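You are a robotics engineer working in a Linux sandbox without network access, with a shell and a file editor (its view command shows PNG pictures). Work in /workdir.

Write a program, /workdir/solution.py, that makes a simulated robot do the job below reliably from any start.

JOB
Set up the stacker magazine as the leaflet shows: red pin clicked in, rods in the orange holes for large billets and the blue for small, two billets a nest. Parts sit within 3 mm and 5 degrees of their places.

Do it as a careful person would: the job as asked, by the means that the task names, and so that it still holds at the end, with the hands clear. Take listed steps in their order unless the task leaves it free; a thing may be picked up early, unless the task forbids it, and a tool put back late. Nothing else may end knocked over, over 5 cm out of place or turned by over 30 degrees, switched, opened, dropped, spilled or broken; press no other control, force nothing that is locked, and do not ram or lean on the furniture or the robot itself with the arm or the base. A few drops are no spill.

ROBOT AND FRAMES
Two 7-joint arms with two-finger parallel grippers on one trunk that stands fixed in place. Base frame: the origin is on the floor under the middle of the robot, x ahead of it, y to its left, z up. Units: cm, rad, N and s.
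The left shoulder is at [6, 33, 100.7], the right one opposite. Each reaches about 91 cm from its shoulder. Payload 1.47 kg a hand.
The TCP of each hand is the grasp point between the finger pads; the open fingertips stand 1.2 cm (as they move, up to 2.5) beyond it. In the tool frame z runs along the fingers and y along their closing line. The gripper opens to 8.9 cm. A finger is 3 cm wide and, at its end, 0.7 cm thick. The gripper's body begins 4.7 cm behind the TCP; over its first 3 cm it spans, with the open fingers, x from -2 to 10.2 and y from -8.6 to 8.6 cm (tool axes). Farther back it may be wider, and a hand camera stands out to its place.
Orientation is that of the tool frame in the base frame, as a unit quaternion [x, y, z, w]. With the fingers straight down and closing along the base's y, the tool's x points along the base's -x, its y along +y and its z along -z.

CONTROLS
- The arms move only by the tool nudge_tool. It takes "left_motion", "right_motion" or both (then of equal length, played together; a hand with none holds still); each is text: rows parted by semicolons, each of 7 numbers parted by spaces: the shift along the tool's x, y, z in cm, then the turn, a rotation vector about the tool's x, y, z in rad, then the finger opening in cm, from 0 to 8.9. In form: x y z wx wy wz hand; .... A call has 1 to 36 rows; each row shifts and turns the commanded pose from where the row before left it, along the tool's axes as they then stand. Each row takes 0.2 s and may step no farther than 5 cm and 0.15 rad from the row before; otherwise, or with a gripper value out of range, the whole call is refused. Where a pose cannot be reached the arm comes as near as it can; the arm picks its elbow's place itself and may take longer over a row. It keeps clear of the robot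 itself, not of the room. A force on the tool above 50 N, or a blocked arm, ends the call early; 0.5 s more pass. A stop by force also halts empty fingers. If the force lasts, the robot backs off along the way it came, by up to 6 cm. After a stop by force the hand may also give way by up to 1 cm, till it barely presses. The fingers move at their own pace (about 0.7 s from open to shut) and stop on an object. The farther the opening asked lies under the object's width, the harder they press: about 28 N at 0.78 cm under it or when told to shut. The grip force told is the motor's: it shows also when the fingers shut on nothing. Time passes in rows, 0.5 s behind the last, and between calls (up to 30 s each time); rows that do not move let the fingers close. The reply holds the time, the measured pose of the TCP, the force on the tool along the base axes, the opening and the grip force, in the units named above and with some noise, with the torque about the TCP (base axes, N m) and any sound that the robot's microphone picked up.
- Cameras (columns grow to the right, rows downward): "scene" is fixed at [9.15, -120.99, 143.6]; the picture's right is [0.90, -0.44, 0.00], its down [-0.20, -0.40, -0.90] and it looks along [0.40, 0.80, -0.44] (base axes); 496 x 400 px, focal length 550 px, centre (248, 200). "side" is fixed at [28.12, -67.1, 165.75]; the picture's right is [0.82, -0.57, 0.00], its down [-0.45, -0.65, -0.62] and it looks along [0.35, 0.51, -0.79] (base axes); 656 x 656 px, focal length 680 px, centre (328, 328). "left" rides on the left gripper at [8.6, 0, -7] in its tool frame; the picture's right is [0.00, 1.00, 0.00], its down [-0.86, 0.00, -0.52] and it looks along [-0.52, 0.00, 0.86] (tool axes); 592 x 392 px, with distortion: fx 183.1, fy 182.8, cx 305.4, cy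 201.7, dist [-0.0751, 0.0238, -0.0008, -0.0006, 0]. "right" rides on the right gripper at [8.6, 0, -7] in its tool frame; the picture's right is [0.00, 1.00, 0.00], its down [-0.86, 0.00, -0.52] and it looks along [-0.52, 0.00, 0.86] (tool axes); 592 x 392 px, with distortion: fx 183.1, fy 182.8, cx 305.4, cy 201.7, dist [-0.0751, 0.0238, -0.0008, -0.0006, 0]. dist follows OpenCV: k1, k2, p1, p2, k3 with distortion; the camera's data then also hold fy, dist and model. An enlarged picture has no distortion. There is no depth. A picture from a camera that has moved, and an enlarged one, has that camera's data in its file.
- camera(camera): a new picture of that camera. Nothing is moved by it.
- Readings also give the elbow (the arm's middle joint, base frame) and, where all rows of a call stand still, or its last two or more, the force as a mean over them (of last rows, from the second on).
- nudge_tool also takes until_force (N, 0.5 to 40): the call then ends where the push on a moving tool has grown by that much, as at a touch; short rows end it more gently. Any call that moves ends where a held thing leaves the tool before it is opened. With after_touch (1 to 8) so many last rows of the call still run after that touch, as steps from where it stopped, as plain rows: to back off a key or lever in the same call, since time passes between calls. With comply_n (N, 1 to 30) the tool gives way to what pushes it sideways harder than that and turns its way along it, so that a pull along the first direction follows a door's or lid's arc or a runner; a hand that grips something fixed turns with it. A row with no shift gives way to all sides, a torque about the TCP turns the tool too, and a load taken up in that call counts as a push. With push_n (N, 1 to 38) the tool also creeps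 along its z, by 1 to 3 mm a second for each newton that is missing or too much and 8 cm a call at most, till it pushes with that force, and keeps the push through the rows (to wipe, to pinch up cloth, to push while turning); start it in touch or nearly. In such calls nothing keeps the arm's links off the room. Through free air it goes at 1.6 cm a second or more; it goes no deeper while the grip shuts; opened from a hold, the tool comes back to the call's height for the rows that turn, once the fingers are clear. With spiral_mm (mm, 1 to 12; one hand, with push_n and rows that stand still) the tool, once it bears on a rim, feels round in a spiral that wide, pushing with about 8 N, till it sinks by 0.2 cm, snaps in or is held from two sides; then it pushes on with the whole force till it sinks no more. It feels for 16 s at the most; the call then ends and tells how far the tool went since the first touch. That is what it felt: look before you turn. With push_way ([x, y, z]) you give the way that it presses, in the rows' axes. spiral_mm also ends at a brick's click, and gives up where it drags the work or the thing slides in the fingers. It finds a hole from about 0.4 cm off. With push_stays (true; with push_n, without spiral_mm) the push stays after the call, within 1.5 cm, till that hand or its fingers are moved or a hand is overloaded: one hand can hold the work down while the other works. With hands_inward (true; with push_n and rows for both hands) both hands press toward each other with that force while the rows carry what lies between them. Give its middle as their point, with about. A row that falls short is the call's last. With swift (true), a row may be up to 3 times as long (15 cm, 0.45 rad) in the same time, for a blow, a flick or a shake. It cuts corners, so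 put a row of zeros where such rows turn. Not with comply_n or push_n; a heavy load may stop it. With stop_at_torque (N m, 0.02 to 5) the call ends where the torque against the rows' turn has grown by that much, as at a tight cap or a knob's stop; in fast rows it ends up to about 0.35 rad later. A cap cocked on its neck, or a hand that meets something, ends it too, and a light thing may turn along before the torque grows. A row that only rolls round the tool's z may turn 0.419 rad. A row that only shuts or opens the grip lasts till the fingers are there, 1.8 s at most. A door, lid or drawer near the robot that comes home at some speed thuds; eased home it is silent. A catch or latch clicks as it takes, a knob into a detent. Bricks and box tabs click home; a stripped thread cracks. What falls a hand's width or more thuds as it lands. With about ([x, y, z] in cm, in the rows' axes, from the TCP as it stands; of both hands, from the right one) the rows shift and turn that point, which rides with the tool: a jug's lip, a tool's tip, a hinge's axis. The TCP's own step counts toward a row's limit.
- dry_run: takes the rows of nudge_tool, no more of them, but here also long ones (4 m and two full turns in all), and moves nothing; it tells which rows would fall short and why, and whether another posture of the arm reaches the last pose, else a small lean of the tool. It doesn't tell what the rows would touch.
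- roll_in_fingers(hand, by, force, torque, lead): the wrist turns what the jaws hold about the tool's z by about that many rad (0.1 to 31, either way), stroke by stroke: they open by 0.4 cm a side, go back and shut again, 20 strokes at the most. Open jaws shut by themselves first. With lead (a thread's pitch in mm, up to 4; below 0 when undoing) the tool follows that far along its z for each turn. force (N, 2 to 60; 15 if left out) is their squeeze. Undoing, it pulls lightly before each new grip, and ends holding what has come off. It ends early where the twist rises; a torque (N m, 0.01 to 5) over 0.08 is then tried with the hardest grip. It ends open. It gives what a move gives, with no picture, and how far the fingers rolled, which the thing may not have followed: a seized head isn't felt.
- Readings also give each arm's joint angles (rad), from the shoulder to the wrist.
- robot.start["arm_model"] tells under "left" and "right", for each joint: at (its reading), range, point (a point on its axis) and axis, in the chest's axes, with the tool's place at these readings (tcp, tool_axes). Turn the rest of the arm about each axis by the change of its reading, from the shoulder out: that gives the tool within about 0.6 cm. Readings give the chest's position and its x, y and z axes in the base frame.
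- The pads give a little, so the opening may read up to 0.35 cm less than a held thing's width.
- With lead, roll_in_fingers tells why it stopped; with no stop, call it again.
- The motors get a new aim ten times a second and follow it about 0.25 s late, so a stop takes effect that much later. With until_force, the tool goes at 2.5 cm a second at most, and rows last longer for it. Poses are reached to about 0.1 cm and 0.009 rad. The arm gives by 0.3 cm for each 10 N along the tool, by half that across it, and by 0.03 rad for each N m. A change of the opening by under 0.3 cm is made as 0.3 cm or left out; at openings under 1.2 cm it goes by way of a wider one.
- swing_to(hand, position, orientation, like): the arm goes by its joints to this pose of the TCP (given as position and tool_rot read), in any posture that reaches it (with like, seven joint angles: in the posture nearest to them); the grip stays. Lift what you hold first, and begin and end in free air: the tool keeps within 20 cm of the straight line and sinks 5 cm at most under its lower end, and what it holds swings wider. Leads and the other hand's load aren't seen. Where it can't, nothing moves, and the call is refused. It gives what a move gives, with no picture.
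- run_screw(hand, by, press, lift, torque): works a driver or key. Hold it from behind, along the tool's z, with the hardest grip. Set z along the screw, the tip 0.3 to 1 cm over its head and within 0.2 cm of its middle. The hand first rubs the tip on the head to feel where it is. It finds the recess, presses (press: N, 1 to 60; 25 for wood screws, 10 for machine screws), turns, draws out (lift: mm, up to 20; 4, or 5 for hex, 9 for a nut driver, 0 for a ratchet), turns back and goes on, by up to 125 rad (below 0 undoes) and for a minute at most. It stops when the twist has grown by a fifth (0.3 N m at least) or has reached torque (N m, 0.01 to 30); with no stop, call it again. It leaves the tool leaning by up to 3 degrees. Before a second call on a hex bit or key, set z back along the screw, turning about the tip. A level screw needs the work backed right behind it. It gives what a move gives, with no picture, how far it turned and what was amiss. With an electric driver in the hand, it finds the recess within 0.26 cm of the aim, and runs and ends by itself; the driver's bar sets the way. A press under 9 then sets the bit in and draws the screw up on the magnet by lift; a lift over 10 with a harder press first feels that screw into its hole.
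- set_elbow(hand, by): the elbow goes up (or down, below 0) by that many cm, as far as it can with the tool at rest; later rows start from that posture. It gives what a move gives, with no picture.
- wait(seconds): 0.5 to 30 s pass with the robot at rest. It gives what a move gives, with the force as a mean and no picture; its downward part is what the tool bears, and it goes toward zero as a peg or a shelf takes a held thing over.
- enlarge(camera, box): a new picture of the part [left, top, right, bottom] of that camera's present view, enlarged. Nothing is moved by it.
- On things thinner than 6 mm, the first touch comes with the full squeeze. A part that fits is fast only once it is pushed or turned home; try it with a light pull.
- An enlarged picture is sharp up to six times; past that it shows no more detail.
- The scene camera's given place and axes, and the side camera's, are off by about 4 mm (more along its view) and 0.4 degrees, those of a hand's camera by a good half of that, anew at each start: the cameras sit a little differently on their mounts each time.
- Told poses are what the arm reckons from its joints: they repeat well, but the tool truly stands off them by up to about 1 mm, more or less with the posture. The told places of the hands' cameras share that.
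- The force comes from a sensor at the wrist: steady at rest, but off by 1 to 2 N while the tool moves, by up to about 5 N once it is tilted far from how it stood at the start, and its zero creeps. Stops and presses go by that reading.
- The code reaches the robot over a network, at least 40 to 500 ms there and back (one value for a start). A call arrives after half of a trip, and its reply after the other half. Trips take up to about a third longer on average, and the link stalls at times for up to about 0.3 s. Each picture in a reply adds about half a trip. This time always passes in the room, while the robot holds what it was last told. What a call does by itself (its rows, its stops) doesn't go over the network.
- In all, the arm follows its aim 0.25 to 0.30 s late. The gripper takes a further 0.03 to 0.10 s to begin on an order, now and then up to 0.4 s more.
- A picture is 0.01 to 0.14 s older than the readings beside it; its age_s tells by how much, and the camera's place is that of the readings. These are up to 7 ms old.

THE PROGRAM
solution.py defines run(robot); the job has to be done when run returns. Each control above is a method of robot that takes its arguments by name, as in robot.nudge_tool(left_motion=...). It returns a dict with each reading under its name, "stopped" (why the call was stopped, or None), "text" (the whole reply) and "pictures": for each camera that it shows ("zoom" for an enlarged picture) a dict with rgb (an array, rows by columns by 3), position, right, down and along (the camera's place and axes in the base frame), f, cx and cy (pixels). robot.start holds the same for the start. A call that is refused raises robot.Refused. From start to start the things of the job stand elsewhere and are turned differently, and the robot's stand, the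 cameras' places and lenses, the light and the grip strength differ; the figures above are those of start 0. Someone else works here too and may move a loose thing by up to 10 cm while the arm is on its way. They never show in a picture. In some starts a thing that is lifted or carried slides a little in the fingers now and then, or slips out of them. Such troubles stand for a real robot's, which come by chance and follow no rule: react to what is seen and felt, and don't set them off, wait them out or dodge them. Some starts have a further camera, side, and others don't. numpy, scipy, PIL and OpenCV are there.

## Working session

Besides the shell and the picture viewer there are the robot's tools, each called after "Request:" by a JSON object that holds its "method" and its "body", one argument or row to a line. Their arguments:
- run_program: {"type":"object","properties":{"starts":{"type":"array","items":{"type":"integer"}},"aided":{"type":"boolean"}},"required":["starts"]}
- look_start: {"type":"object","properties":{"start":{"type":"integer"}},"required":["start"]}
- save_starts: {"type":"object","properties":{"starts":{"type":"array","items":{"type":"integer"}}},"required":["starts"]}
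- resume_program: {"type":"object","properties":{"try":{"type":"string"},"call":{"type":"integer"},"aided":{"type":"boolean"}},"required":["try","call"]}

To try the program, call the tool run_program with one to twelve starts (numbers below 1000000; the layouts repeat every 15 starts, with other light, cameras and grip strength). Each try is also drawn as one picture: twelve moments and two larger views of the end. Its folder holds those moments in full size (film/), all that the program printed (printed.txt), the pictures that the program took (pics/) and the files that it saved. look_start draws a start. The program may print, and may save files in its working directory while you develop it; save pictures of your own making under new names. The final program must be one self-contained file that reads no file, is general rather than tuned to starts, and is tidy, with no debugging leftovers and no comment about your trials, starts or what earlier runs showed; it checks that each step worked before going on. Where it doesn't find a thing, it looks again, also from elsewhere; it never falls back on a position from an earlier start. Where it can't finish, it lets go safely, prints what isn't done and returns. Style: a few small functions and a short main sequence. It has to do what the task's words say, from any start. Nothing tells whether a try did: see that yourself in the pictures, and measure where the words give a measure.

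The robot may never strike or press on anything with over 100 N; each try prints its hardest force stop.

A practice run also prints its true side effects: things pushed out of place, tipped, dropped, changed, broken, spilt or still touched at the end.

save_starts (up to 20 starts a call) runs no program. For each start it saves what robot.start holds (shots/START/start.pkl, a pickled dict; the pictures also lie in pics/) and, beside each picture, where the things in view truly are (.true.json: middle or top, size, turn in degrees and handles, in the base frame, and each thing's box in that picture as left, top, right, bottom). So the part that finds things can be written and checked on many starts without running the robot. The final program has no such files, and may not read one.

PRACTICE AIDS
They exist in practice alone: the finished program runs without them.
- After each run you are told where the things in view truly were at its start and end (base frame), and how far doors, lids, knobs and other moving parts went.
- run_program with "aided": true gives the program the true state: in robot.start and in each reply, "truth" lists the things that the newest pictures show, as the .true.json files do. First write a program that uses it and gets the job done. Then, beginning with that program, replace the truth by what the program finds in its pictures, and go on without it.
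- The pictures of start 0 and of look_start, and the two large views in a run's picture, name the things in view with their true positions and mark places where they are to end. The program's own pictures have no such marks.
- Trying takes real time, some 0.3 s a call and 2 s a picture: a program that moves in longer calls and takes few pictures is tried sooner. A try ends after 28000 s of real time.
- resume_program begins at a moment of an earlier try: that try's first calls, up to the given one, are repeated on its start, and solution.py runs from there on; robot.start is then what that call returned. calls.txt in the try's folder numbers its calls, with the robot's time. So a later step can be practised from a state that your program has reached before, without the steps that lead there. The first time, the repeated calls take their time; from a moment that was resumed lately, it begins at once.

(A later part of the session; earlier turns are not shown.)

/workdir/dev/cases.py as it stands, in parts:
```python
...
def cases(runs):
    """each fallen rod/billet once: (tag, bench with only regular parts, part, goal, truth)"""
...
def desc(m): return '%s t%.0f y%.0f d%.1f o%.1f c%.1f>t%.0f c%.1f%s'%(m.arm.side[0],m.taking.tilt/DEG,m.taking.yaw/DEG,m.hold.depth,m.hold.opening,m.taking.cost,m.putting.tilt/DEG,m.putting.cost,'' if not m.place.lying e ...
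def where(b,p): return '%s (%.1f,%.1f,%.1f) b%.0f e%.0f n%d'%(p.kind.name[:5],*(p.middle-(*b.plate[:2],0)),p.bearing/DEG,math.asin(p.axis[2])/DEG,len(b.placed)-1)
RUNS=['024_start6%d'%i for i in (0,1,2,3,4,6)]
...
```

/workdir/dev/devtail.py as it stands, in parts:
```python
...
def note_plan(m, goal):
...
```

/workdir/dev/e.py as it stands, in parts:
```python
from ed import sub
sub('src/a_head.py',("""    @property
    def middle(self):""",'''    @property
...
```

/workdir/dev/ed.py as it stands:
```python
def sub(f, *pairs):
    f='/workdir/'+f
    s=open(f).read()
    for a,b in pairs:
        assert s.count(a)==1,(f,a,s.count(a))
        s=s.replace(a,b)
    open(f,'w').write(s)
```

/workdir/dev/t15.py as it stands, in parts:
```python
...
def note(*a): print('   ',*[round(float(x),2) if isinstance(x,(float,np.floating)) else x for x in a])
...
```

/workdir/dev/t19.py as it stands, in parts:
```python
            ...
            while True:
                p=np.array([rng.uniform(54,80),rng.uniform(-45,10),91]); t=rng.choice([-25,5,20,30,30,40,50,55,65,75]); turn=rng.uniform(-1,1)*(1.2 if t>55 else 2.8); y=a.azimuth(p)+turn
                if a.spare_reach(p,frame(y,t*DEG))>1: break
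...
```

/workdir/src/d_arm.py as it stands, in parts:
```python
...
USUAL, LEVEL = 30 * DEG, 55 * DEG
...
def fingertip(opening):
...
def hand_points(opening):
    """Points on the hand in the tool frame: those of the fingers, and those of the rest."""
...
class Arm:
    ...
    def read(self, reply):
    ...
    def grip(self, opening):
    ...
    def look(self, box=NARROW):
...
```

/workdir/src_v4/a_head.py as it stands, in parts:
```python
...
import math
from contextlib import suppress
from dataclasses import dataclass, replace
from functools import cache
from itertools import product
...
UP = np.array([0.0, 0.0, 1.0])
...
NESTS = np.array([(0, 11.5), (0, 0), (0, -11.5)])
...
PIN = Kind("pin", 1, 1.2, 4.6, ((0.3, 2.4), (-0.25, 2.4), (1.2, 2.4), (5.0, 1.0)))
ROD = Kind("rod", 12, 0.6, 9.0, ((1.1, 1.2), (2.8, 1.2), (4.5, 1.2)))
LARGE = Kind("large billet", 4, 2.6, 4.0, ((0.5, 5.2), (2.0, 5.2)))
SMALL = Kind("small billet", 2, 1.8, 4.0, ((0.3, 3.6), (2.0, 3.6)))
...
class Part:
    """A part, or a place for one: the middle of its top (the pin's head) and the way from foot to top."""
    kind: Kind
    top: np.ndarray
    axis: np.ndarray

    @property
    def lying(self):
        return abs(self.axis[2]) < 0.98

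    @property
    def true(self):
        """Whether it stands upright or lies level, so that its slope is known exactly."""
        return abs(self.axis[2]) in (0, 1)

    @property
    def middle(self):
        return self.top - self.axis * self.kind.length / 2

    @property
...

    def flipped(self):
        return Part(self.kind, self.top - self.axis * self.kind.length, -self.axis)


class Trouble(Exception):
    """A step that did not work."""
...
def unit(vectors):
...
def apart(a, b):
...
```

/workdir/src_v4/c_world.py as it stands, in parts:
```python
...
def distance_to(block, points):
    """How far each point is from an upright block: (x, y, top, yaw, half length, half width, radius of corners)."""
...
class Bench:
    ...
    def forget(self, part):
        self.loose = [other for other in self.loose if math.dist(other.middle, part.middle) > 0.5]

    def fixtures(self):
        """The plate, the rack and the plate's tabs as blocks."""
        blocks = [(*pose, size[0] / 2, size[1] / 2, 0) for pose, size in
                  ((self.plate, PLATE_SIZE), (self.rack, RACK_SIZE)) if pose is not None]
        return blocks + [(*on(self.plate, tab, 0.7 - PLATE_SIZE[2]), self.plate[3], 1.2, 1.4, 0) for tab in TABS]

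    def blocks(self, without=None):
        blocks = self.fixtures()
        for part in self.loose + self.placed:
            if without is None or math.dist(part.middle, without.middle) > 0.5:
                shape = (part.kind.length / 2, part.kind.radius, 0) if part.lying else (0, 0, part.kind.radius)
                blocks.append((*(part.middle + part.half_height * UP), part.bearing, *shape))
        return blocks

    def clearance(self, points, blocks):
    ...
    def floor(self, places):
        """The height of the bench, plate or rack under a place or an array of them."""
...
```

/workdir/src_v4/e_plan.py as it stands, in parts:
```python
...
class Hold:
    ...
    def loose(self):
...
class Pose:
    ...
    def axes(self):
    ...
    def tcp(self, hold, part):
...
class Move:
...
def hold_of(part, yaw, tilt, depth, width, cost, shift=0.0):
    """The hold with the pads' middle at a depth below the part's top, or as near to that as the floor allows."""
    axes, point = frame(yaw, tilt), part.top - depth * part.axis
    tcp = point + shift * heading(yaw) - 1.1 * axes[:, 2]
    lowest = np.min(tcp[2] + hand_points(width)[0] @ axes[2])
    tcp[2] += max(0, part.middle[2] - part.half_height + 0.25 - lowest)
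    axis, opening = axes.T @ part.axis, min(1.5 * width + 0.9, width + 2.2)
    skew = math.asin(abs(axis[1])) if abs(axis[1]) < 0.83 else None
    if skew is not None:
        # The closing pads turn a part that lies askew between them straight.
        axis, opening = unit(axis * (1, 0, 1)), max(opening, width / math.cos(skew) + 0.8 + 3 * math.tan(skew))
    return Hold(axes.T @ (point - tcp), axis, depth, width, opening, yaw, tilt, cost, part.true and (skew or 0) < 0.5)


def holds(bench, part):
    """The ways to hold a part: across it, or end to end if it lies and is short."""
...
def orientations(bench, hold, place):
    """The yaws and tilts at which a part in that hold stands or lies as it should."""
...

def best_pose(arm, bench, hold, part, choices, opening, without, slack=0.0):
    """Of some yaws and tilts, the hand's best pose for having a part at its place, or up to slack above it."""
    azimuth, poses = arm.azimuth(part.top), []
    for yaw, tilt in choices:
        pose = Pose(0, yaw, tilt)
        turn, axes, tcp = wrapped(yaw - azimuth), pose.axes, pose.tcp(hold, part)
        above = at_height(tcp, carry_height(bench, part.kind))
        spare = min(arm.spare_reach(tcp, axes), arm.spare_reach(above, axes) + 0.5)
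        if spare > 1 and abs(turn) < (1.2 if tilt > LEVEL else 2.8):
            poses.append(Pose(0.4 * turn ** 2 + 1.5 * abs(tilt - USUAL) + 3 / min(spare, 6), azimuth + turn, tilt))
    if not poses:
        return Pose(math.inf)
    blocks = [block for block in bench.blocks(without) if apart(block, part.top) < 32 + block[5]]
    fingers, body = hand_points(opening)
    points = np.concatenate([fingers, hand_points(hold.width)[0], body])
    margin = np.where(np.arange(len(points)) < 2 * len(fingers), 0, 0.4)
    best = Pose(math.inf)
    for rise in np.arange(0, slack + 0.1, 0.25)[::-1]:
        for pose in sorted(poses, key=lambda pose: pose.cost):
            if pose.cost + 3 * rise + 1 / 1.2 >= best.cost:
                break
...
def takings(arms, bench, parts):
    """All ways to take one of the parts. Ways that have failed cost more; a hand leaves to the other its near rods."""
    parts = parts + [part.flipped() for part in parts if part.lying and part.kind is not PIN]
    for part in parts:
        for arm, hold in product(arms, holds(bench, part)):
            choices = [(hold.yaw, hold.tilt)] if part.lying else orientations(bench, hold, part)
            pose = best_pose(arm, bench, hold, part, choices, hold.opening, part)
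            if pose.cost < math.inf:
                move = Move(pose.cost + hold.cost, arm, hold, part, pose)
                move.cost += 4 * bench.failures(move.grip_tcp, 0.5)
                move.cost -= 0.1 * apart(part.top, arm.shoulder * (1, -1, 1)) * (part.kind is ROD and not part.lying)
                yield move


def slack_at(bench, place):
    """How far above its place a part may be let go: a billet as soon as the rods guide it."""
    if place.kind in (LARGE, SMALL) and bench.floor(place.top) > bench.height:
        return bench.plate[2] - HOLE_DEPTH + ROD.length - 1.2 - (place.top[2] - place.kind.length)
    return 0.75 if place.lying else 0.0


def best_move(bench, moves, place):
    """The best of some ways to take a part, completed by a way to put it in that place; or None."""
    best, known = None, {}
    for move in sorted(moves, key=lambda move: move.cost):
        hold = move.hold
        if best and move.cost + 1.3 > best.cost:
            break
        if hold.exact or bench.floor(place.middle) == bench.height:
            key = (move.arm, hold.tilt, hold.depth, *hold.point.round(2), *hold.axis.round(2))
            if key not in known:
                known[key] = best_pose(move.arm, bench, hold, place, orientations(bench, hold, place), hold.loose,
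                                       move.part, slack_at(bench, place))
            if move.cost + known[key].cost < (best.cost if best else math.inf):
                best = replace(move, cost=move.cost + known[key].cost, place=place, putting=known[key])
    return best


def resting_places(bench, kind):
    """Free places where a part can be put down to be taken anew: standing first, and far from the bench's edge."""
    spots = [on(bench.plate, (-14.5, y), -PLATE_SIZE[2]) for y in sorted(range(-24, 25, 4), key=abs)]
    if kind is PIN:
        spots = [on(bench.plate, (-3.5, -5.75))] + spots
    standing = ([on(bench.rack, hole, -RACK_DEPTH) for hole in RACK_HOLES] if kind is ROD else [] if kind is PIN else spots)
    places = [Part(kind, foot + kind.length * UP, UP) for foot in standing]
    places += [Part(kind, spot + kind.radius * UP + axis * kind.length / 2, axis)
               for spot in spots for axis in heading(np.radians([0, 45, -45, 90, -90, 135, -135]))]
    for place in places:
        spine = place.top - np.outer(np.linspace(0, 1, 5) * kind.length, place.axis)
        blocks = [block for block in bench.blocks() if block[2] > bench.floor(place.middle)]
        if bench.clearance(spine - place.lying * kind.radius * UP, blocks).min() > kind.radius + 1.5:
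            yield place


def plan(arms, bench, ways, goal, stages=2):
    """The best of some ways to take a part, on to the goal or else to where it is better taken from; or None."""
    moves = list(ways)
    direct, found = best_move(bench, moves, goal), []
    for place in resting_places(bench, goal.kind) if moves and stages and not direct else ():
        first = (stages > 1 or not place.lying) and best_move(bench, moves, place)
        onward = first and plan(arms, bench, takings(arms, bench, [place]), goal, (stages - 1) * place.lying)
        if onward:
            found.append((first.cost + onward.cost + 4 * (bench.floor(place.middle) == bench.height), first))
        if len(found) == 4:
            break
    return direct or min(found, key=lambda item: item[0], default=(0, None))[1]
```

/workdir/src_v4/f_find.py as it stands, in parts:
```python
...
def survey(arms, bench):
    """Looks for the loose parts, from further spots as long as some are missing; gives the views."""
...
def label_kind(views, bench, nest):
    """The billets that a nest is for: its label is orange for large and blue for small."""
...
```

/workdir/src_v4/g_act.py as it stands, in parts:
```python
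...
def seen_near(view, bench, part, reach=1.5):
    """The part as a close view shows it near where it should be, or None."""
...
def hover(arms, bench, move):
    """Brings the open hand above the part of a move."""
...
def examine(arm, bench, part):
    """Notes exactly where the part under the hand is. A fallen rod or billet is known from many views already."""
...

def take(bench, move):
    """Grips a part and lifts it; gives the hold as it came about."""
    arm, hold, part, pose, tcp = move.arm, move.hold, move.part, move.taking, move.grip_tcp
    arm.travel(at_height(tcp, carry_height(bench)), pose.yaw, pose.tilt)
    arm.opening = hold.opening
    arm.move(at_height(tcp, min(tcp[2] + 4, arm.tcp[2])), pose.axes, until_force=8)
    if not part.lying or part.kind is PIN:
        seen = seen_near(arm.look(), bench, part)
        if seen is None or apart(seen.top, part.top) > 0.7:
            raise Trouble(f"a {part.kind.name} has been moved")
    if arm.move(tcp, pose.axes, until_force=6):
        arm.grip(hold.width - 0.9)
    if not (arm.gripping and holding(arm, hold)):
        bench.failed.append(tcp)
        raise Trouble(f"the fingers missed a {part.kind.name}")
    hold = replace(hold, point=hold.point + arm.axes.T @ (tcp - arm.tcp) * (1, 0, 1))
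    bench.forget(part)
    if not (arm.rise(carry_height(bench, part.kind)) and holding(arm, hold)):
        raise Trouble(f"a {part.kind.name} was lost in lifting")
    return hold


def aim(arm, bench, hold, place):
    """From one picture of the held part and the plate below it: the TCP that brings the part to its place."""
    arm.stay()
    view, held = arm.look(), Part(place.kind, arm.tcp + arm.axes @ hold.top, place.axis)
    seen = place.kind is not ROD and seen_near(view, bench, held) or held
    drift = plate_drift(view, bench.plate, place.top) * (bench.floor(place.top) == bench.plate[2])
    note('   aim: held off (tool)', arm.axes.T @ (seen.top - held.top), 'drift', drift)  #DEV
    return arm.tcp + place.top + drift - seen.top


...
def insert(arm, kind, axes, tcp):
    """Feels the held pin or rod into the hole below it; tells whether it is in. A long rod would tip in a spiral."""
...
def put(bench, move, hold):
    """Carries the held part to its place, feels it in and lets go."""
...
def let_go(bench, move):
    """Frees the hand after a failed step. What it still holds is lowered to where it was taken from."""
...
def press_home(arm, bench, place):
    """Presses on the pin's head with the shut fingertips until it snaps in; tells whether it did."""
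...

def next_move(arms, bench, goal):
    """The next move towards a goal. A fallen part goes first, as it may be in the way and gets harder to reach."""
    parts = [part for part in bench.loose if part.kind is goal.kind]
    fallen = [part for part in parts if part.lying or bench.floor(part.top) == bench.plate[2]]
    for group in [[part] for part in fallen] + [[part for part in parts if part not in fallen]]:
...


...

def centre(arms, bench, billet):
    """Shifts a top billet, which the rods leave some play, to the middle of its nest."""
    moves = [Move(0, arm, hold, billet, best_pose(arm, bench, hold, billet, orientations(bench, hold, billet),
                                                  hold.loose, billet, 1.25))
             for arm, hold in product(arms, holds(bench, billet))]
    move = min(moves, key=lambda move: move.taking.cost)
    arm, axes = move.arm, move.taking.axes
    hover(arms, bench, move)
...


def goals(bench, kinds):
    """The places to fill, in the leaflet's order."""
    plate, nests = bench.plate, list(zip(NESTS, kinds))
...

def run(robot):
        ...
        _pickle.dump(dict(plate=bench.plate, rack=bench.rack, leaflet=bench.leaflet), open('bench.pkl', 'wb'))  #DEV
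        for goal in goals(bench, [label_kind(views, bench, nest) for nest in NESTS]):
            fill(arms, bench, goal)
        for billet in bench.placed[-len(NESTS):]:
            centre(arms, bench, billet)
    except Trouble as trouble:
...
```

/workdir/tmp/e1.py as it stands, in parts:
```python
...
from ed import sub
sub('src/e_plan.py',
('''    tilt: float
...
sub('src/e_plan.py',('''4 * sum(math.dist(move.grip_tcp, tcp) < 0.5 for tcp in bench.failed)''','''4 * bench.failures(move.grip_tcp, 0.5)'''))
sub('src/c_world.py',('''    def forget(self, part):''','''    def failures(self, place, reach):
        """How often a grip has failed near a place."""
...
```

```bash
cd /workdir && python - <<'E'
import sys; sys.path.insert(0,'dev')
from ed import sub
sub('src/e_plan.py',
('abs(turn) < (1.2 if tilt > LEVEL else 2.8)','abs(turn) < (0.9 if tilt > LEVEL else 2.8)'),
('''    lowest = np.min(tcp[2] + hand_points(width)[0] @ axes[2])
    tcp[2] += max(0, part.middle[2] - part.half_height + 0.25 - lowest)
''','''    fingers = hand_points(width)[0] @ axes.T
    if part.lying:
        under = unit(part.axis[2] * part.axis - UP)
        tcp -= under * max(0, np.max((tcp + fingers - point) @ under) - part.kind.radius - 0.3)
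    tcp[2] += max(0, part.middle[2] - part.half_height + 0.25 - tcp[2] - fingers[:, 2].min())
'''))
E
sed -i 's/1.2 if t>55/0.9 if t>55/' dev/t19.py; python dev/t19.py | tail -12; time python dev/cases.py
```

```text
(3, np.float64(0.5607050252017416), np.float64(0.00011663352343972877), np.float64(-0.42261806088078047), array([ 0.696,  0.322, -0.081,  1.854, -0.503,  0.955, -1.444]), array([ 0.198,  0.532, -0.004,  2.22 ,  0.025, -0.745, -0.008]))
(2, np.float64(0.7506373535509567), np.float64(0.00024340959137326325), np.float64(-0.42261701453687656), array([0.064, 0.302, 0.086, 1.968, 0.361, 0.511, 2.37 ]), array([ 0.016,  0.592,  0.068,  2.103, -0.368, -0.697,  0.133]))
(3, np.float64(-0.00036714212875210706), np.float64(1.3261403431752893e-05), np.float64(-0.6428036113831258), array([ 0.747,  0.514, -0.364,  1.729, -0.997,  0.254,  1.41 ]), array([ 0.001, -0.676,  0.   ,  2.311, -0.   ,  1.507,  0.   ]))
(1, np.float64(-0.005836519196876111), np.float64(0.006265995416961724), np.float64(-0.6428036113831258), array([ 0.747,  0.514, -0.364,  1.729, -0.997,  0.254,  1.41 ]), array([ 0.129,  0.005, -0.023,  2.512, -0.985, -0.12 ,  0.862]))
(1, np.float64(-4.462741534894121e-05), np.float64(0.00013682269492591874), np.float64(-0.7660436108757666), array([-0.085, -0.04 ,  0.385,  2.628,  0.085, -0.148, -0.046]), array([ 0.312,  0.678,  0.22 ,  1.553,  0.317,  0.272, -0.626]))
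[array([ 73., -11.,  91.]), np.float64(-31.0), np.int64(75), array([ 56., -26.,  91.]), np.float64(157.0), np.int64(20)] [ 8.    7.53  0.   -0.26] [ 0.5  1.4  0.5  0.7  1.2 -1.3 -1.2] [ 0.   0.4  0.   1.6  0.1  1.4 -2.7]
[array([ 68., -39.,  91.]), np.float64(-57.0), np.int64(75), array([65.,  9., 91.]), np.float64(84.0), np.int64(75)] [6.   3.23 1.09 0.65] [ 0.1  1.   0.4  1.4  1.3 -1.4 -0.8] [ 0.3  1.4 -0.2  0.5 -1.6 -1.2  1.3]
[[ 3.     0.502  0.    -0.574]
 [ 6.     0.778  0.001 -0.259]
 [ 8.     2.167  0.005  0.042]
 [ 8.     7.531  1.087  0.645]]
60b174 rod (2.5,20.8,77.1) b80 e-29 n0 err 0.6 t63 l t30 y56 d4.5 o3.2 c2.9>t61 c2.9 S
60b322 rod (1.6,1.0,77.8) b-134 e0 n4 err 0.1 t90 r t-25 y-134 d1.1 o2.7 c8.8>t65 c2.2
60b420 rod (-5.6,11.1,77.8) b-131 e0 n5 err 0.2 t90 l t-25 y-143 d2.8 o2.7 c7.5>t65 c2.4
60b595 rod (-21.8,8.9,74.6) b170 e0 n8 err 0.1 t90 r t-15 y-10 d2.8 o2.7 c3.0>t75 c2.9
60b792 small (-2.9,-4.7,79.0) b135 e0 n0* err 3.3 t0 FAIL | empty rack: FAIL | bare: r t-25 y135 d0.3 o5.8 c7.6>t65 c2.3
60b851 large (-13.8,-23.9,76.6) b-122 e0 n14 err 0.2 t90 r t15 y-32 d2.0 o6.2 c2.1>t15 c1.8 S
61b148 rod (7.1,42.6,76.4) b109 e-25 n1 err 0.3 t111 l t20 y-59 d2.8 o2.7 c3.0>t-6 c4.6 S
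61b204 rod (-0.1,21.4,74.7) b-138 e0 n2 err 0.1 t90 l t5 y54 d4.5 o2.7 c5.7>t5 c2.3 S
61b309 rod (-14.5,7.9,74.7) b135 e0 n2 err 0.1 t90 r t-25 y135 d1.1 o2.7 c4.0>t65 c2.3
61b309 rod (-21.1,2.2,74.7) b90 e0 n2 err 0.1 t90 r t-25 y90 d1.1 o2.7 c3.1>t65 c2.3
61b390 rod (-17.0,7.4,74.7) b-97 e0 n3 err 0.1 t90 r t-15 y83 d1.1 o2.7 c3.0>t75 c2.5
61b454 rod (0.8,13.6,77.9) b-146 e0 n3 err 0.1 t90 l t-25 y-158 d1.1 o2.7 c8.1>t65 c2.3
61b580 rod (-0.2,0.8,77.9) b-104 e0 n5 err 0.1 t90 r t-25 y-104 d1.1 o2.7 c7.8>t65 c2.3
61b657 rod (-1.0,10.3,79.1) b90 e2 n0* err 0.3 t90 FAIL | empty rack: FAIL | bare: l t30 y-90 d1.1 o2.7 c2.4>t32 c1.4 S
61b698 rod (-3.3,15.5,77.9) b101 e0 n7 err 0.1 t90 l t-25 y77 d2.8 o3.4 c7.2>t65 c2.4
61b698 rod (-0.9,10.2,77.9) b91 e0 n0* err 0.5 t84 FAIL | empty rack: FAIL | bare: l t-25 y91 d1.1 o2.7 c7.8>t65 c2.3
61b746 rod (5.5,-6.2,77.9) b134 e0 n7 err 0.3 t90 r t30 y-46 d2.8 o2.7 c5.8>t30 c1.8 S
61b782 rod (15.3,-9.6,74.7) b112 e0 n7 err 0.1 t90 r t45 y-16 d2.8 o6.6 c2.8>t45 c1.8 S
61b822 rod (14.6,-10.5,74.7) b150 e0 n7 err 0.2 t90 r t30 y-18 d1.1 o2.7 c3.1>t30 c1.9 S
61b917 rod (-18.5,19.9,74.7) b-101 e0 n9 err 0.1 t90 l t-25 y-101 d1.1 o2.7 c3.4>t65 c2.4
61b1433 large (0.4,12.4,82.4) b100 e47 n0* err 2.0 t12 FAIL | empty rack: FAIL | bare: FAIL
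61b1523 large (6.1,-14.9,79.9) b95 e0 n13 err 0.1 t90 r t45 y83 d0.5 o7.4 c4.3>t45 c2.4 S
61b1892 large (0.2,11.3,81.3) b-111 e-66 n0* err 0.8 t10 FAIL | empty rack: FAIL | bare: r t30 y69 d0.5 o7.4 c1.6>t54 c2.0
61b1941 large (-13.9,-0.6,76.7) b138 e0 n13 err 0.2 t90 r t-25 y138 d0.5 o7.4 c4.3>t65 c17.9
62b246 rod (-3.9,21.1,76.6) b100 e-29 n3 err 0.2 t65 l t5 y100 d1.1 o2.7 c4.9>t34 c3.5 S
62b358 rod (-7.1,27.9,77.1) b94 e0 n5 err 0.2 t90 l t-15 y-98 d1.1 o2.7 c4.1>t75 c2.6
62b859 rod (2.0,-6.7,77.8) b106 e0 n7 err 0.0 t90 r t-25 y-98 d1.1 o3.4 c8.0>t65 c3.2
62b895 rod (2.6,-6.2,77.8) b96 e0 n7 err 0.1 t90 r t-25 y-96 d1.1 o2.7 c8.2>t65 c3.2
62b1169 rod (2.6,5.4,77.8) b153 e0 n0* err 0.1 t90 FAIL | empty rack: FAIL | bare: r t-25 y153 d1.1 o2.7 c9.1>t65 c2.2
63b219 rod (2.0,7.8,77.9) b92 e0 n3 err 0.2 t90 r t-25 y-100 d1.1 o2.7 c8.6>t65 c2.2
63b269 rod (7.0,1.2,77.9) b-164 e0 n3 err 0.2 t90 r t-25 y172 d1.1 o3.4 c8.8>t65 c2.2
63b375 rod (-1.0,9.6,77.9) b-113 e0 n4 err 0.2 t90 r t30 y43 d1.1 o3.4 c4.5>t30 c2.1 S
63b423 rod (-3.9,5.5,77.9) b-132 e0 n4 err 0.2 t90 r t-25 y-132 d1.1 o2.7 c9.0>t65 c2.3
63b520 rod (-2.1,27.3,77.2) b125 e0 n5 err 0.2 t90 l t5 y101 d1.1 o3.4 c8.5>t5 c2.0 S
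63b604 rod (-1.3,17.4,77.9) b-95 e0 n6 err 0.2 t90 l t-25 y85 d1.1 o2.7 c4.4>t65 c2.4
63b666 rod (-1.3,-8.7,77.9) b-134 e0 n6 err 0.3 t90 r t-25 y-134 d1.1 o2.7 c8.6>t65 c2.3
63b703 rod (4.1,-9.5,77.9) b-149 e0 n6 err 0.2 t90 r t-25 y-149 d1.1 o2.7 c9.1>t65 c2.3
63b759 rod (-2.0,-2.3,77.9) b-156 e0 n6 err 0.3 t90 l t-25 y-168 d1.1 o2.7 c9.2>t65 c2.4
63b980 rod (-1.9,22.0,76.1) b-114 e-23 n9 err 0.3 t71 l t30 y-102 d4.5 o2.7 c2.4>t54 c3.5 S
63b1149 small (2.9,-9.1,79.1) b170 e0 n0* err 2.5 t1 FAIL | empty rack: FAIL | bare: r t-25 y170 d0.3 o5.8 c8.9>t65 c2.3
63b1216 large (-4.1,-12.5,79.9) b-156 e0 n12 err 0.2 t90 r t-25 y-144 d0.5 o7.4 c5.9>t65 c17.6
64b152 rod (4.8,11.8,77.8) b101 e0 n0 err 0.1 t90 l t-25 y125 d2.8 o3.4 c8.7>t65 c2.2
64b346 rod (5.5,12.5,77.8) b167 e0 n0* err 0.1 t90 FAIL | empty rack: FAIL | bare: l t-25 y-181 d1.1 o2.7 c9.0>t65 c2.2
64b346 rod (-1.8,21.9,77.6) b-102 e3 n1 err 0.1 t86 r t30 y66 d4.5 o2.7 c2.1>t33 c2.3 S
64b424 rod (-5.6,12.2,77.8) b-151 e0 n2 err 0.1 t90 l t-15 y-151 d1.1 o2.7 c5.7>t75 c2.5
64b482 rod (-2.0,12.3,77.8) b-105 e0 n0* err 0.0 t90 FAIL | empty rack: FAIL | bare: r t-25 y-105 d1.1 o2.7 c8.1>t65 c2.2
64b538 rod (-8.6,22.2,74.6) b-145 e0 n4 err 0.1 t90 l t-25 y-145 d1.1 o2.7 c4.6>t65 c2.3
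64b679 rod (-1.5,22.2,76.1) b-113 e-22 n5 err 0.1 t70 l t20 y43 d4.5 o3.3 c4.9>t-4 c3.8 S
64b739 rod (-8.4,24.0,74.6) b176 e0 n0* err 0.1 t90 FAIL | empty rack: FAIL | bare: FAIL
66b170 rod (4.6,21.7,74.6) b-136 e0 n0 err 0.2 t90 FAIL | empty rack: l t45 y-84 d4.5 o6.6 c4.1>t45 c1.7 S
66b249 rod (0.1,9.9,77.8) b-120 e0 n2 err 0.1 t90 r t-25 y-120 d1.1 o2.7 c8.7>t65 c2.2
66b399 rod (6.7,2.3,77.8) b125 e0 n4 err 0.2 t90 l t45 y-31 d1.1 o3.4 c5.0>t45 c2.1 S
66b454 rod (-14.8,-0.1,74.6) b91 e0 n4 err 0.1 t90 r t-15 y91 d1.1 o2.7 c3.0>t75 c2.5
66b993 rod (-12.8,15.2,74.6) b100 e0 n5 err 0.1 t90 l t-15 y-80 d1.1 o2.7 c3.2>t75 c2.6
66b1127 rod (4.1,-8.9,77.8) b119 e0 n0* err 0.1 t90 FAIL | empty rack: FAIL | bare: r t-25 y131 d1.1 o2.7 c8.5>t65 c2.2
66b1324 large (-0.1,12.3,83.8) b95 e0 n0* err 0.2 t90 FAIL | empty rack: FAIL | bare: FAIL
66b1352 large (-1.9,6.3,81.9) b81 e71 n13 err 3.5 t0 r t30 y81 d0.5 o7.4 c3.1>t49 c1.8
real	9m2.704s
user	9m2.468s
sys	0m0.056s
```

```bash
cd /workdir && cat > dev/t20.py <<'E'
exec(open('dev/cases.py').read().split("if __name__")[0])
for tag,b,p,g,t in cases(['024_start66']):
    if tag!='66b1324': continue
    print(p, g, len(b.placed),[ (q.kind.name,q.top) for q in b.loose])
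    ms=list(takings(arms,b,[p])); print(len(ms))
    b.placed=b.placed[:1]; b.loose=[p]
    ms=list(takings(arms,b,[p])); print(len(ms), sorted(round(m.cost,1) for m in ms)[:5])
    for pl in list(resting_places(b,LARGE))[:30:4]:
        m=best_move(b,ms,pl); print(pl.top,pl.lying,m and desc(m))
        if m: print('  onward',plan(arms,b,takings(arms,b,[pl]),g,1*pl.lying) is not None)
E
time python dev/t20.py
```

```text
Part(kind=Kind(name='large billet', count=4, radius=2.6, length=4.0, grips=((0.5, 5.2), (2.0, 5.2))), top=array([71.689, 10.82 , 83.783]), axis=array([-0.082,  0.997,  0.005])) Part(kind=Kind(name='large billet', count=4, radius=2.6, length=4.0, grips=((0.5, 5.2), (2.0, 5.2))), top=array([71.974,  8.035, 85.22 ]), axis=array([0., 0., 1.])) 14 [('large billet', array([ 71.376, -29.415,  78.02 ])), ('small billet', array([ 89.076, -30.315,  78.02 ])), ('large billet', array([71.689, 10.82 , 83.783]))]
0
101 [np.float64(1.8), np.float64(1.9), np.float64(2.2), np.float64(2.2), np.float64(2.2)]
[57.476 -3.468 78.02 ] False l t-25 y95 d0.5 o7.4 c4.3>t65 c2.2
  onward False
[57.475  4.532 78.02 ] False l t-25 y95 d0.5 o7.4 c4.3>t65 c2.2
  onward False
[57.473 12.532 78.02 ] False l t-25 y95 d0.5 o7.4 c4.3>t65 c2.2
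  onward False
[59.476 -3.468 76.62 ] True l t30 y-85 d0.5 o7.4 c1.8>t30 c1.5 S
  onward False
[57.476 -5.468 76.62 ] True l t30 y-85 d0.5 o7.4 c1.8>t30 c1.7 S
  onward False
[58.891 -6.054 76.62 ] True l t30 y-85 d0.5 o7.4 c1.8>t30 c2.1 S
  onward False
[56.063 -6.054 76.62 ] True l t30 y-85 d0.5 o7.4 c1.9>t30 c1.3 S
  onward False
[58.89  -0.882 76.62 ] True l t30 y-85 d0.5 o7.4 c1.8>t30 c1.4 S
  onward False
real	0m16.233s
user	0m16.317s
sys	0m0.048s
```

```bash
cd /workdir && grep -h "press \[" runs/02[234]*/log.txt | head -20; grep -c "press \[" runs/02[234]*/log.txt | tr '\n' ' '; grep -h "eased" runs/02[34]*/log.txt | head -30
```

```text
runs/022_start50/log.txt:0 runs/022_start51/log.txt:0 runs/022_start52/log.txt:0 runs/022_start53/log.txt:0 runs/022_start54/log.txt:0 runs/022_start55/log.txt:0 runs/022_start56/log.txt:0 runs/022_start57/log.txt:0 runs/023_start52/log.txt:0 runs/023_start53/log.txt:0 runs/023_start55/log.txt:0 runs/023_start56/log.txt:0 runs/023_start57/log.txt:0 runs/023_start58/log.txt:0 runs/024_start60/log.txt:0 runs/024_start61/log.txt:0 runs/024_start62/log.txt:0 runs/024_start63/log.txt:0 runs/024_start64/log.txt:0 runs/024_start66/log.txt:0    eased: short by [ 0.02  0.04 -0.08]
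   eased: short by [ 0.06 -0.03 -0.24]
   eased: short by [-0.04  0.02 -0.11]
   eased: short by [-0.02  0.05  0.28]
   eased: short by [ 0.07  0.01 -0.15]
   eased: short by [ 0.04 -0.02 -0.11]
   eased: short by [-0.05 -0.03 -0.05]
   eased: short by [ 0.12  0.03 -0.  ]
   eased: short by [-0.13 -0.   -0.12]
   eased: short by [ 0.11 -0.   -0.02]
   eased: short by [-0.    0.06 -0.08]
   eased: short by [ 0.12  0.06 -0.2 ]
   eased: short by [-0.18 -0.11 -0.63]
   eased: short by [-0.09  0.05  1.61]
   eased: short by [0.39 0.   1.65]
   eased: short by [0.19 0.35 1.59]
   eased: short by [-0.26  0.35  1.5 ]
   eased: short by [-0.63  0.04  0.65]
   eased: short by [ 0.07 -0.08  1.87]
   eased: short by [ 0.61 -0.02  1.85]
   eased: short by [0.23 0.32 1.82]
   eased: short by [-0.14  0.25  1.79]
   eased: short by [-0.16  0.02  1.75]
   eased: short by [-0.1  -0.38  1.76]
   eased: short by [ 0.39 -0.37  1.71]
   eased: short by [ 0.81 -0.12  0.49]
   eased: short by [-0.18 -0.07 -0.1 ]
   eased: short by [-0.04  0.03  1.92]
   eased: short by [0.42 0.01 1.92]
   eased: short by [0.22 0.34 1.9 ]
```

```bash
cd /workdir && python - <<'E'
import sys; sys.path.insert(0,'dev')
from ed import sub
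sub('src/a_head.py',
('from contextlib import suppress\n','from contextlib import suppress\nfrom copy import copy\n'),
('''    def flipped(self):''','''    @property
    def block(self):
        shape = (self.kind.length / 2, self.kind.radius, 0) if self.lying else (0, 0, self.kind.radius)
        return *(self.middle + self.half_height * UP), self.bearing, *shape

    def flipped(self):'''))
sub('src/c_world.py',
('''        self.loose = [other for other in self.loose if math.dist(other.middle, part.middle) > 0.5]
''','''        self.loose, self.placed = ([other for other in parts if math.dist(other.middle, part.middle) > 0.7]
                                   for parts in (self.loose, self.placed))

    def without(self, *parts):
        bench = copy(self)
        for part in parts:
            bench.forget(part)
        return bench
'''),
('''    def blocks(self, without=None):
        blocks = self.fixtures()
        for part in self.loose + self.placed:
            if without is None or math.dist(part.middle, without.middle) > 0.5:
                shape = (part.kind.length / 2, part.kind.radius, 0) if part.lying else (0, 0, part.kind.radius)
                blocks.append((*(part.middle + part.half_height * UP), part.bearing, *shape))
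        return blocks
''','''    def blocks(self):
        return self.fixtures() + [part.block for part in self.loose + self.placed]
'''))
sub('src/e_plan.py',
('def best_pose(arm, bench, hold, part, choices, opening, without, slack=0.0):','def best_pose(arm, bench, hold, part, choices, opening, slack=0.0):'),
('bench.blocks(without) if','bench.blocks() if'),
('''            pose = best_pose(arm, bench, hold, part, choices, hold.opening, part)''','''            pose = best_pose(arm, bench.without(part), hold, part, choices, hold.opening)'''),
('''                known[key] = best_pose(move.arm, bench, hold, place, orientations(bench, hold, place), hold.loose,
                                       move.part, slack_at(bench, place))
''','''                known[key] = best_pose(move.arm, bench.without(move.part), hold, place, orientations(bench, hold, place),
                                       hold.loose, slack_at(bench, place))
'''))
s=open('src/e_plan.py').read()
s=s[:s.index('def plan(')]+'''def detour(arms, bench, moves, goal, stages=2):
    """The best of some ways to take a part, on to a resting place from which the goal can be reached; or None."""
    found = []
    for place in resting_places(bench, goal.kind) if moves and stages else ():
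        first = (stages > 1 or not place.lying) and best_move(bench, moves, place)
        onward = first and plan(arms, bench.without(first.part), [place], goal, (stages - 1) * place.lying)
        if onward:
            found.append((first.cost + onward.cost + 4 * (bench.floor(place.middle) == bench.height), first))
        if len(found) == 4:
            break
    return min(found, key=lambda item: item[0], default=(0, None))[1]


def plan(arms, bench, parts, goal, stages=2):
    """The best move of one of the parts, to the goal or else towards it; or None."""
    moves = list(takings(arms, bench, parts))
    return best_move(bench, moves, goal) or detour(arms, bench, moves, goal, stages)


def rods_in_the_way(arms, bench, part, goal):
    """The fewest placed rods that have to go for a fallen part to be taken out from among them."""
    rods = [rod for rod in bench.placed if rod.kind is ROD]
    bare = bench.without(*rods)

    def met(move):
        hand = np.concatenate([*hand_points(move.hold.opening), hand_points(move.hold.width)[0]])
        return [rod for rod in rods if distance_to(rod.block, move.grip_tcp + hand @ move.taking.axes.T).min() < 0.55]

    moves = [replace(move, cost=move.cost + 5 * len(met(move))) for move in takings(arms, bare, [part])]
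    move = detour(arms, bare, moves, goal)
    return met(move) if move else []


'''
open('src/e_plan.py','w').write(s)
s=open('src/g_act.py').read()
a=s.index('def next_move('); b=s.index('def centre(')
s=s[:a]+'''def carry_out(arms, bench, move, goal):
    """Makes a move, planned anew from a close look at its part, and checks that the part sits as it should."""
    arm = move.arm
    try:
        hover(arms, bench, move)
        part = examine(arm, bench, move.part)
        if part is not move.part:
            move = plan([arm], bench, [part], goal) or move
        note_plan(move, goal)  #DEV
        arm.heard = ""
        put(bench, move, take(bench, move))
    except Trouble:
        let_go(bench, move)
        raise
    if move.place is goal and not goal.lying:
        if not (press_home(arm, bench, goal) if goal.kind is PIN else seen_near(arm.look(), bench, goal, 0.6)):
            raise Trouble(f"a {goal.kind.name} does not sit in its place")
    bench.loose.append(move.place)


def dig_out(arms, bench, part, rods, goal):
    """Takes some rods back to the rack, and then the fallen part that they were in the way of out to a resting place."""
    note('DIG', part.middle, [rod.top for rod in rods])  #DEV
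    for rod in rods:
        moves = list(takings(arms, bench, [rod]))
        holes = sorted(resting_places(bench, ROD), key=lambda place: (place.lying, -apart(place.top, part.top)))
        if move := next(filter(None, (best_move(bench, moves, hole) for hole in holes)), None):
            carry_out(arms, bench, move, move.place)
    move = detour(arms, bench, list(takings(arms, bench, [part])), goal)
    if move is None:
        raise Trouble(f"a fallen {part.kind.name} is out of reach")
    carry_out(arms, bench, move, move.place)


def advance(arms, bench, goal):
    """Makes the next move towards a goal. A fallen part goes first, as it may be in the way and gets harder to reach."""
    parts = [part for part in bench.loose if part.kind is goal.kind]
    stored = [part for part in parts if not (part.lying or bench.on_plate(part))]
    for part in (part for part in parts if part not in stored):
        if move := plan(arms, bench, [part], goal):
            return carry_out(arms, bench, move, goal)
        if (bench.on_plate(part) or not stored) and (rods := rods_in_the_way(arms, bench, part, goal)):
            return dig_out(arms, bench, part, rods, goal)
    if move := plan(arms, bench, stored, goal):
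        return carry_out(arms, bench, move, goal)
    raise Trouble(f"no {goal.kind.name} is in reach")


def fill(arms, bench, goals):
    """Fills the places in their order. Where a step fails, it surveys the bench and tries anew."""
    troubles = []
    for _ in range(5 * len(goals)):
        bench.note_placed(goals)
        goal = next((goal for goal in goals if goal not in bench.placed), None)
        if goal is None:
            return
        try:
            advance(arms, bench, goal)
        except Trouble as trouble:
            note('TROUBLE', trouble)  #DEV
            troubles.append((goal, str(trouble)))
            if troubles.count(troubles[-1]) > 4:
                raise
            survey(arms, bench)
    raise Trouble(f"no {goal.kind.name} could be put in its place")


'''+s[b:]
open('src/g_act.py','w').write(s)
sub('src/c_world.py',
('''    def fixtures(self):''','''    def note_placed(self, goals):
        """Counts the loose parts that sit in one of the goals as placed."""
        for goal, part in product(goals, self.loose):
            if part.kind is goal.kind and math.dist(part.top, goal.top) < 0.7:
                self.forget(part)
                self.placed.append(goal)

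    def on_plate(self, part):
        return self.floor(part.middle) == self.plate[2]

    def fixtures(self):'''))
sub('src/g_act.py',
('''    moves = [Move(0, arm, hold, billet, best_pose(arm, bench, hold, billet, orientations(bench, hold, billet),
                                                  hold.loose, billet, 1.25))
             for arm, hold in product(arms, holds(bench, billet))]
    move = min(moves, key=lambda move: move.taking.cost)
''','''    moves = [Move(0, arm, hold, billet, best_pose(arm, bench.without(billet), hold, billet,
                                                  orientations(bench, hold, billet), hold.loose, 1.25))
             for arm, hold in product(arms, holds(bench, billet))]
    move = min(moves, key=lambda move: move.taking.cost)
    if move.taking.cost == math.inf:
        raise Trouble(f"a {billet.kind.name} could not be checked in its nest")
'''),
('def goals(bench, kinds):','def places_to_fill(bench, kinds):'),
('''    """The places to fill, in the leaflet's order."""''','''    """The places of all parts, in the leaflet's order."""'''),
('''        for goal in goals(bench, [label_kind(views, bench, nest) for nest in NESTS]):
            fill(arms, bench, goal)
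        for billet in bench.placed[-len(NESTS):]:
''','''        goals = list(places_to_fill(bench, [label_kind(views, bench, nest) for nest in NESTS]))
        fill(arms, bench, goals)
        for billet in goals[-len(NESTS):]:
'''),
('''    if arm.move(tcp, pose.axes, until_force=6):
        arm.grip(hold.width - 0.9)
''','''    if arm.move(tcp, pose.axes, until_force=6):
        if part.kind is ROD and part.axis[2] == 0:
            touch_down(arm, hold)
        arm.grip(hold.width - 0.9)
'''),
('''def take(bench, move):''','''def touch_down(arm, hold):
    """Feels for what a thin part lies on, and stands so that the closing fingertips just clear it."""
    start, growth = arm.tcp, (fingertip(hold.width) - fingertip(hold.opening)) * math.cos(hold.tilt)
    arm.move(start - (growth + 0.7) * UP, stride=0.12, until_force=3)
    note('   touch_down', arm.stopped, arm.tcp - start, growth)  #DEV
    arm.move(arm.tcp + (growth + 0.05) * UP if arm.stopped else start - 0.15 * UP)


def take(bench, move):'''))
sub('src/e_plan.py',
('''    if place.kind in (LARGE, SMALL) and bench.floor(place.top) > bench.height:''','''    if place.kind in (LARGE, SMALL) and bench.on_plate(place):'''))
sub('src/g_act.py',
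('''(bench.floor(place.top) == bench.plate[2])''','''bench.on_plate(place)'''))
E
grep -n "plan(\|goals(" dev/t6.py dev/t15.py dev/t16.py dev/cases.py
```

```text
dev/t6.py:13:    for g in list(goals(b,[LARGE,SMALL,LARGE]))[:1 if pinonly else 99]:
dev/t6.py:15:            t1=time.time(); m=plan(arms,b,takings(arms,b,[p for p in b.loose if p.kind is g.kind]),g); worst=max(worst,time.time()-t1)
dev/t15.py:4:    G=list(goals(B,[LARGE,SMALL,LARGE]))
dev/t15.py:9:    B.placed=truth_placed(B,T)+([] if '49' in run else [next(goals(B,[]))])
dev/t16.py:10:    G=list(goals(b,[LARGE,SMALL,LARGE]))
dev/t16.py:19:        m=plan(arms,b,takings(arms,b,[p]),g)
dev/cases.py:20:                    g=next((g for g in goals(b,[LARGE,SMALL,LARGE]) if g.kind is p.kind and not any(math.dist(g.top,q.top)<.5 for q in b.placed)),None)
dev/cases.py:28:    m=plan(arms,b,takings(arms,b,[p]),g); out=desc(m) if m else 'FAIL'
dev/cases.py:30:        b.loose=[p]; m=plan(arms,b,takings(arms,b,[p]),g); out+=' | empty rack: '+(desc(m) if m else 'FAIL')
dev/cases.py:32:            b.placed=b.placed[:1]; m=plan(arms,b,takings(arms,b,[p]),g); out+=' | bare: '+(desc(m) if m else 'FAIL')
```

```bash
cd /workdir && python - <<'E'
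import sys; sys.path.insert(0,'dev')
from ed import sub
sub('src/g_act.py',('if move.place is goal and not goal.lying:','if move.place is goal and bench.on_plate(goal):'))
s=open('dev/cases.py').read()
s=s.replace('goals(b,','places_to_fill(b,')
s=s[:s.index("if __name__")]+'''LOG=[]
def carry_out(arms,bench,move,goal):
    LOG.append(('%s(%.0f,%.0f)>'%(move.part.kind.name[0],*(move.part.middle-bench.plate[:3])[:2]))+desc(move)+'(%.0f,%.0f)'%tuple((move.place.middle-bench.plate[:3])[:2])); bench.forget(move.part); bench.loose.append(move.place)
def simulate(b,p,g):
    G=list(places_to_fill(b,[LARGE,SMALL,LARGE])); b.loose+=b.placed; b.placed=[]; LOG.clear(); t0=time.time()
    for i in range(14):
        b.note_placed(G); goal=next((g for g in G if g not in b.placed),None)
        if not any(q.lying or b.on_plate(q) for q in b.loose): return 'OK %.0fs'%(time.time()-t0)
        try: advance(arms,b,goal)
        except Trouble as t: return 'FAIL %s %.0fs'%(t,time.time()-t0)
    return 'LOOP'
if __name__=='__main__':
  for tag,b,p,g,t in cases(RUNS):
    if len(sys.argv)>1 and tag not in sys.argv: continue
    print(tag,where(b,p),simulate(b,p,g),' | '.join(LOG),flush=True)
'''
open('dev/cases.py','w').write(s)
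for f in ('dev/t6.py','dev/t16.py'):
    s=open(f).read().replace('goals(b,','places_to_fill(b,').replace('plan(arms,b,takings(arms,b,[p]),g)','plan(arms,b,[p],g)').replace('plan(arms,b,takings(arms,b,[p for p in b.loose if p.kind is g.kind]),g)','plan(arms,b,[p for p in b.loose if p.kind is g.kind],g)')
    open(f,'w').write(s)
E
(python dev/cases.py 61b657 61b698 62b1169 64b346 > tmp/c1.txt 2>&1 &) ; time python dev/cases.py 64b482 64b739 66b170 66b1127 66b1324 63b1149; sleep 20; cat tmp/c1.txt
```

```text
63b1149 small (2.9,-9.1,79.1) b170 e0 n11 FAIL no pin is in reach 0s 
Traceback (most recent call last):
  File "/workdir/src/d_arm.py", line 137, in swing
    self.read(self.robot.swing_to(hand=self.side, position=tcp.tolist(), like=joints.tolist(),
              ^^^^^^^^^^^^^^^^^^^
AttributeError: type object 'Rb' has no attribute 'swing_to'

During handling of the above exception, another exception occurred:

Traceback (most recent call last):
  File "/workdir/dev/cases.py", line 40, in <module>
    print(tag,where(b,p),simulate(b,p,g),' | '.join(LOG),flush=True)
                         ~~~~~~~~^^^^^^^
  File "/workdir/dev/cases.py", line 34, in simulate
    try: advance(arms,b,goal)
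         ~~~~~~~^^^^^^^^^^^^^
  File "/workdir/src/g_act.py", line 231, in advance
    return dig_out(arms, bench, part, rods, goal)
  File "/workdir/src/g_act.py", line 216, in dig_out
    carry_out(arms, bench, move, move.place)
    ~~~~~~~~~^^^^^^^^^^^^^^^^^^^^^^^^^^^^^^^
  File "/workdir/src/g_act.py", line 193, in carry_out
    hover(arms, bench, move)
    ~~~~~^^^^^^^^^^^^^^^^^^^
  File "/workdir/src/g_act.py", line 20, in hover
    make_way(arms, move.arm)
    ~~~~~~~~^^^^^^^^^^^^^^^^
  File "/workdir/src/f_find.py", line 23, in make_way
    other.park()
    ~~~~~~~~~~^^
  File "/workdir/src/d_arm.py", line 156, in park
    self.travel(self.home, 0.0, 0.0)
    ~~~~~~~~~~~^^^^^^^^^^^^^^^^^^^^^
  File "/workdir/src/d_arm.py", line 153, in travel
    self.swing(tcp, axes, self.posture(tcp, axes, guess))
    ~~~~~~~~~~^^^^^^^^^^^^^^^^^^^^^^^^^^^^^^^^^^^^^^^^^^^
  File "/workdir/src/d_arm.py", line 140, in swing
    except self.robot.Refused:
           ^^^^^^^^^^^^^^^^^^
AttributeError: type object 'Rb' has no attribute 'Refused'Traceback (most recent call last):
  File "/workdir/src/d_arm.py", line 137, in swing
    self.read(self.robot.swing_to(hand=self.side, position=tcp.tolist(), like=joints.tolist(),
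              ^^^^^^^^^^^^^^^^^^^
AttributeError: type object 'Rb' has no attribute 'swing_to'

During handling of the above exception, another exception occurred:

Traceback (most recent call last):
  File "/workdir/dev/cases.py", line 40, in <module>
    print(tag,where(b,p),simulate(b,p,g),' | '.join(LOG),flush=True)
                         ~~~~~~~~^^^^^^^
  File "/workdir/dev/cases.py", line 34, in simulate
    try: advance(arms,b,goal)
         ~~~~~~~^^^^^^^^^^^^^
  File "/workdir/src/g_act.py", line 231, in advance
    return dig_out(arms, bench, part, rods, goal)
  File "/workdir/src/g_act.py", line 216, in dig_out
    carry_out(arms, bench, move, move.place)
    ~~~~~~~~~^^^^^^^^^^^^^^^^^^^^^^^^^^^^^^^
  File "/workdir/src/g_act.py", line 193, in carry_out
    hover(arms, bench, move)
    ~~~~~^^^^^^^^^^^^^^^^^^^
  File "/workdir/src/g_act.py", line 20, in hover
    make_way(arms, move.arm)
    ~~~~~~~~^^^^^^^^^^^^^^^^
  File "/workdir/src/f_find.py", line 23, in make_way
    other.park()
    ~~~~~~~~~~^^
  File "/workdir/src/d_arm.py", line 156, in park
    self.travel(self.home, 0.0, 0.0)
    ~~~~~~~~~~~^^^^^^^^^^^^^^^^^^^^^
  File "/workdir/src/d_arm.py", line 153, in travel
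    self.swing(tcp, axes, self.posture(tcp, axes, guess))
    ~~~~~~~~~~^^^^^^^^^^^^^^^^^^^^^^^^^^^^^^^^^^^^^^^^^^^
  File "/workdir/src/d_arm.py", line 140, in swing
    except self.robot.Refused:
           ^^^^^^^^^^^^^^^^^^
AttributeError: type object 'Rb' has no attribute 'Refused'

real	0m5.473s
user	0m5.349s
sys	0m0.040s
```

```bash
cd /workdir && python - <<'E'
import sys; sys.path.insert(0,'dev')
from ed import sub
sub('dev/cases.py',('def simulate(b,p,g):','import lib; lib.carry_out=carry_out\ndef simulate(b,p,g):'),
('b.loose+=b.placed; b.placed=[];','G=[q for q in G if q.kind is p.kind or any(math.dist(q.top,r.top)<.5 for r in b.placed)]; b.loose+=b.placed; b.placed=[];'))
E
(python dev/cases.py 61b657 61b698 62b1169 64b346 > tmp/c1.txt 2>&1 &) ; time python dev/cases.py 64b482 64b739 66b170 66b1127 66b1324 63b1149 2>&1 | tail -20; sleep 20; cat tmp/c1.txt | tail
```

```text
63b1149 small (2.9,-9.1,79.1) b170 e0 n11 OK 5s r(2,-2)>r t40 y90 d1.1 o2.7 c3.5>t40 c2.1(-9,37) | r(0,-8)>l t40 y-30 d1.1 o2.7 c2.3>t40 c2.2(-4,37) | s(3,-9)>r t-15 y158 d0.3 o5.8 c8.2>t75 c2.5(-15,4)
64b482 rod (-2.0,12.3,77.8) b-105 e0 n3 OK 10s r(-0,8)>l t30 y-30 d1.1 o2.7 c1.3>t30 c1.3(5,37) | r(-2,12)>r t30 y75 d4.5 o2.7 c4.8>t30 c1.4 S(-14,-8) | r(-14,-8)>r t-15 y45 d2.8 o2.7 c2.7>t75 c3.2(-0,8)
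64b739 rod (-8.4,24.0,74.6) b176 e0 n6 FAIL no rod is in reach 3s r(-4,28)>l t30 y-7 d1.1 o2.7 c1.3>t30 c1.5(-2,2) | r(-9,28)>l t40 y-15 d1.1 o2.7 c1.6>t40 c2.1(-2,-2)
66b170 rod (4.6,21.7,74.6) b-136 e0 n0 OK 10s r(5,32)>l t30 y0 d1.1 o2.7 c1.3>t30 c1.3(3,12) | r(0,37)>l t30 y-7 d1.1 o2.7 c1.3>t30 c1.3(-0,15) | r(5,27)>l t30 y-7 d1.1 o2.7 c1.3>t30 c1.3(-0,8) | r(5,22)>l t-25 y96 d4.5 o6.6 c9.5>t-25 c3.9 S(-14,-0) | r(-14,-0)>l t-25 y-135 d1.1 o2.7 c3.9>t65 c2.2(-3,11)
66b1127 rod (4.1,-8.9,77.8) b119 e0 n9 OK 4s r(-2,-2)>l t30 y8 d1.1 o2.7 c2.4>t30 c1.3(-9,37) | r(0,-8)>l t30 y-37 d1.1 o2.7 c1.6>t30 c1.3(-4,37) | r(4,-9)>r t-25 y143 d2.8 o3.4 c8.0>t65 c2.4(-4,28)
66b1324 large (-0.1,12.3,83.8) b95 e0 n13 FAIL a fallen large billet is out of reach 1s 
61b657 rod (-1.0,10.3,79.1) b90 e2 n7 OK 12s r(-0,8)>l t30 y-30 d1.1 o2.7 c1.3>t30 c1.3(-9,37) | r(-3,11)>l t30 y-22 d1.1 o2.7 c1.3>t30 c1.3(5,37) | r(-1,10)>r t30 y90 d4.5 o2.7 c2.6>t28 c2.6 S(-14,-0) | r(-14,-0)>r t-15 y90 d1.1 o2.7 c3.3>t75 c2.6(-0,8)
61b698 rod (-3.3,15.5,77.9) b101 e0 n7 OK 1s r(-3,15)>l t-25 y77 d2.8 o3.4 c7.2>t65 c2.4(-2,-2)
61b698 rod (-0.9,10.2,77.9) b91 e0 n7 OK 7s r(-0,15)>l t30 y-52 d1.1 o2.7 c1.4>t30 c1.3(-9,37) | r(-3,11)>l t30 y-22 d1.1 o2.7 c1.3>t30 c1.3(5,37) | r(-1,10)>l t-25 y91 d1.1 o2.7 c7.8>t65 c5.5(5,32)
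62b1169 rod (2.6,5.4,77.8) b153 e0 n8 OK 3s r(0,8)>l t30 y-30 d1.1 o2.7 c1.3>t30 c1.3(-9,37) | r(-3,12)>l t30 y-23 d1.1 o2.7 c1.3>t30 c1.3(5,37) | r(3,5)>r t-25 y165 d1.1 o2.7 c8.9>t65 c2.5(-4,32)
64b346 rod (5.5,12.5,77.8) b167 e0 n1 OK 10s r(3,12)>l t30 y-22 d1.1 o2.7 c1.3>t30 c1.3(5,37) | r(6,12)>l t45 y-1 d1.1 o2.7 c2.2>t45 c2.8 S(-14,-8) | r(-14,-8)>r t-15 y-45 d1.1 o2.7 c3.8>t75 c2.6(3,12)
64b346 rod (-1.8,21.9,77.6) b-102 e3 n1 OK 5s r(-2,22)>r t30 y66 d4.5 o2.7 c2.1>t33 c2.3 S(-14,-8) | r(-14,-8)>r t-15 y45 d2.8 o2.7 c2.7>t75 c2.6(-0,15)
real	0m32.825s
user	0m32.578s
sys	0m0.072s
```

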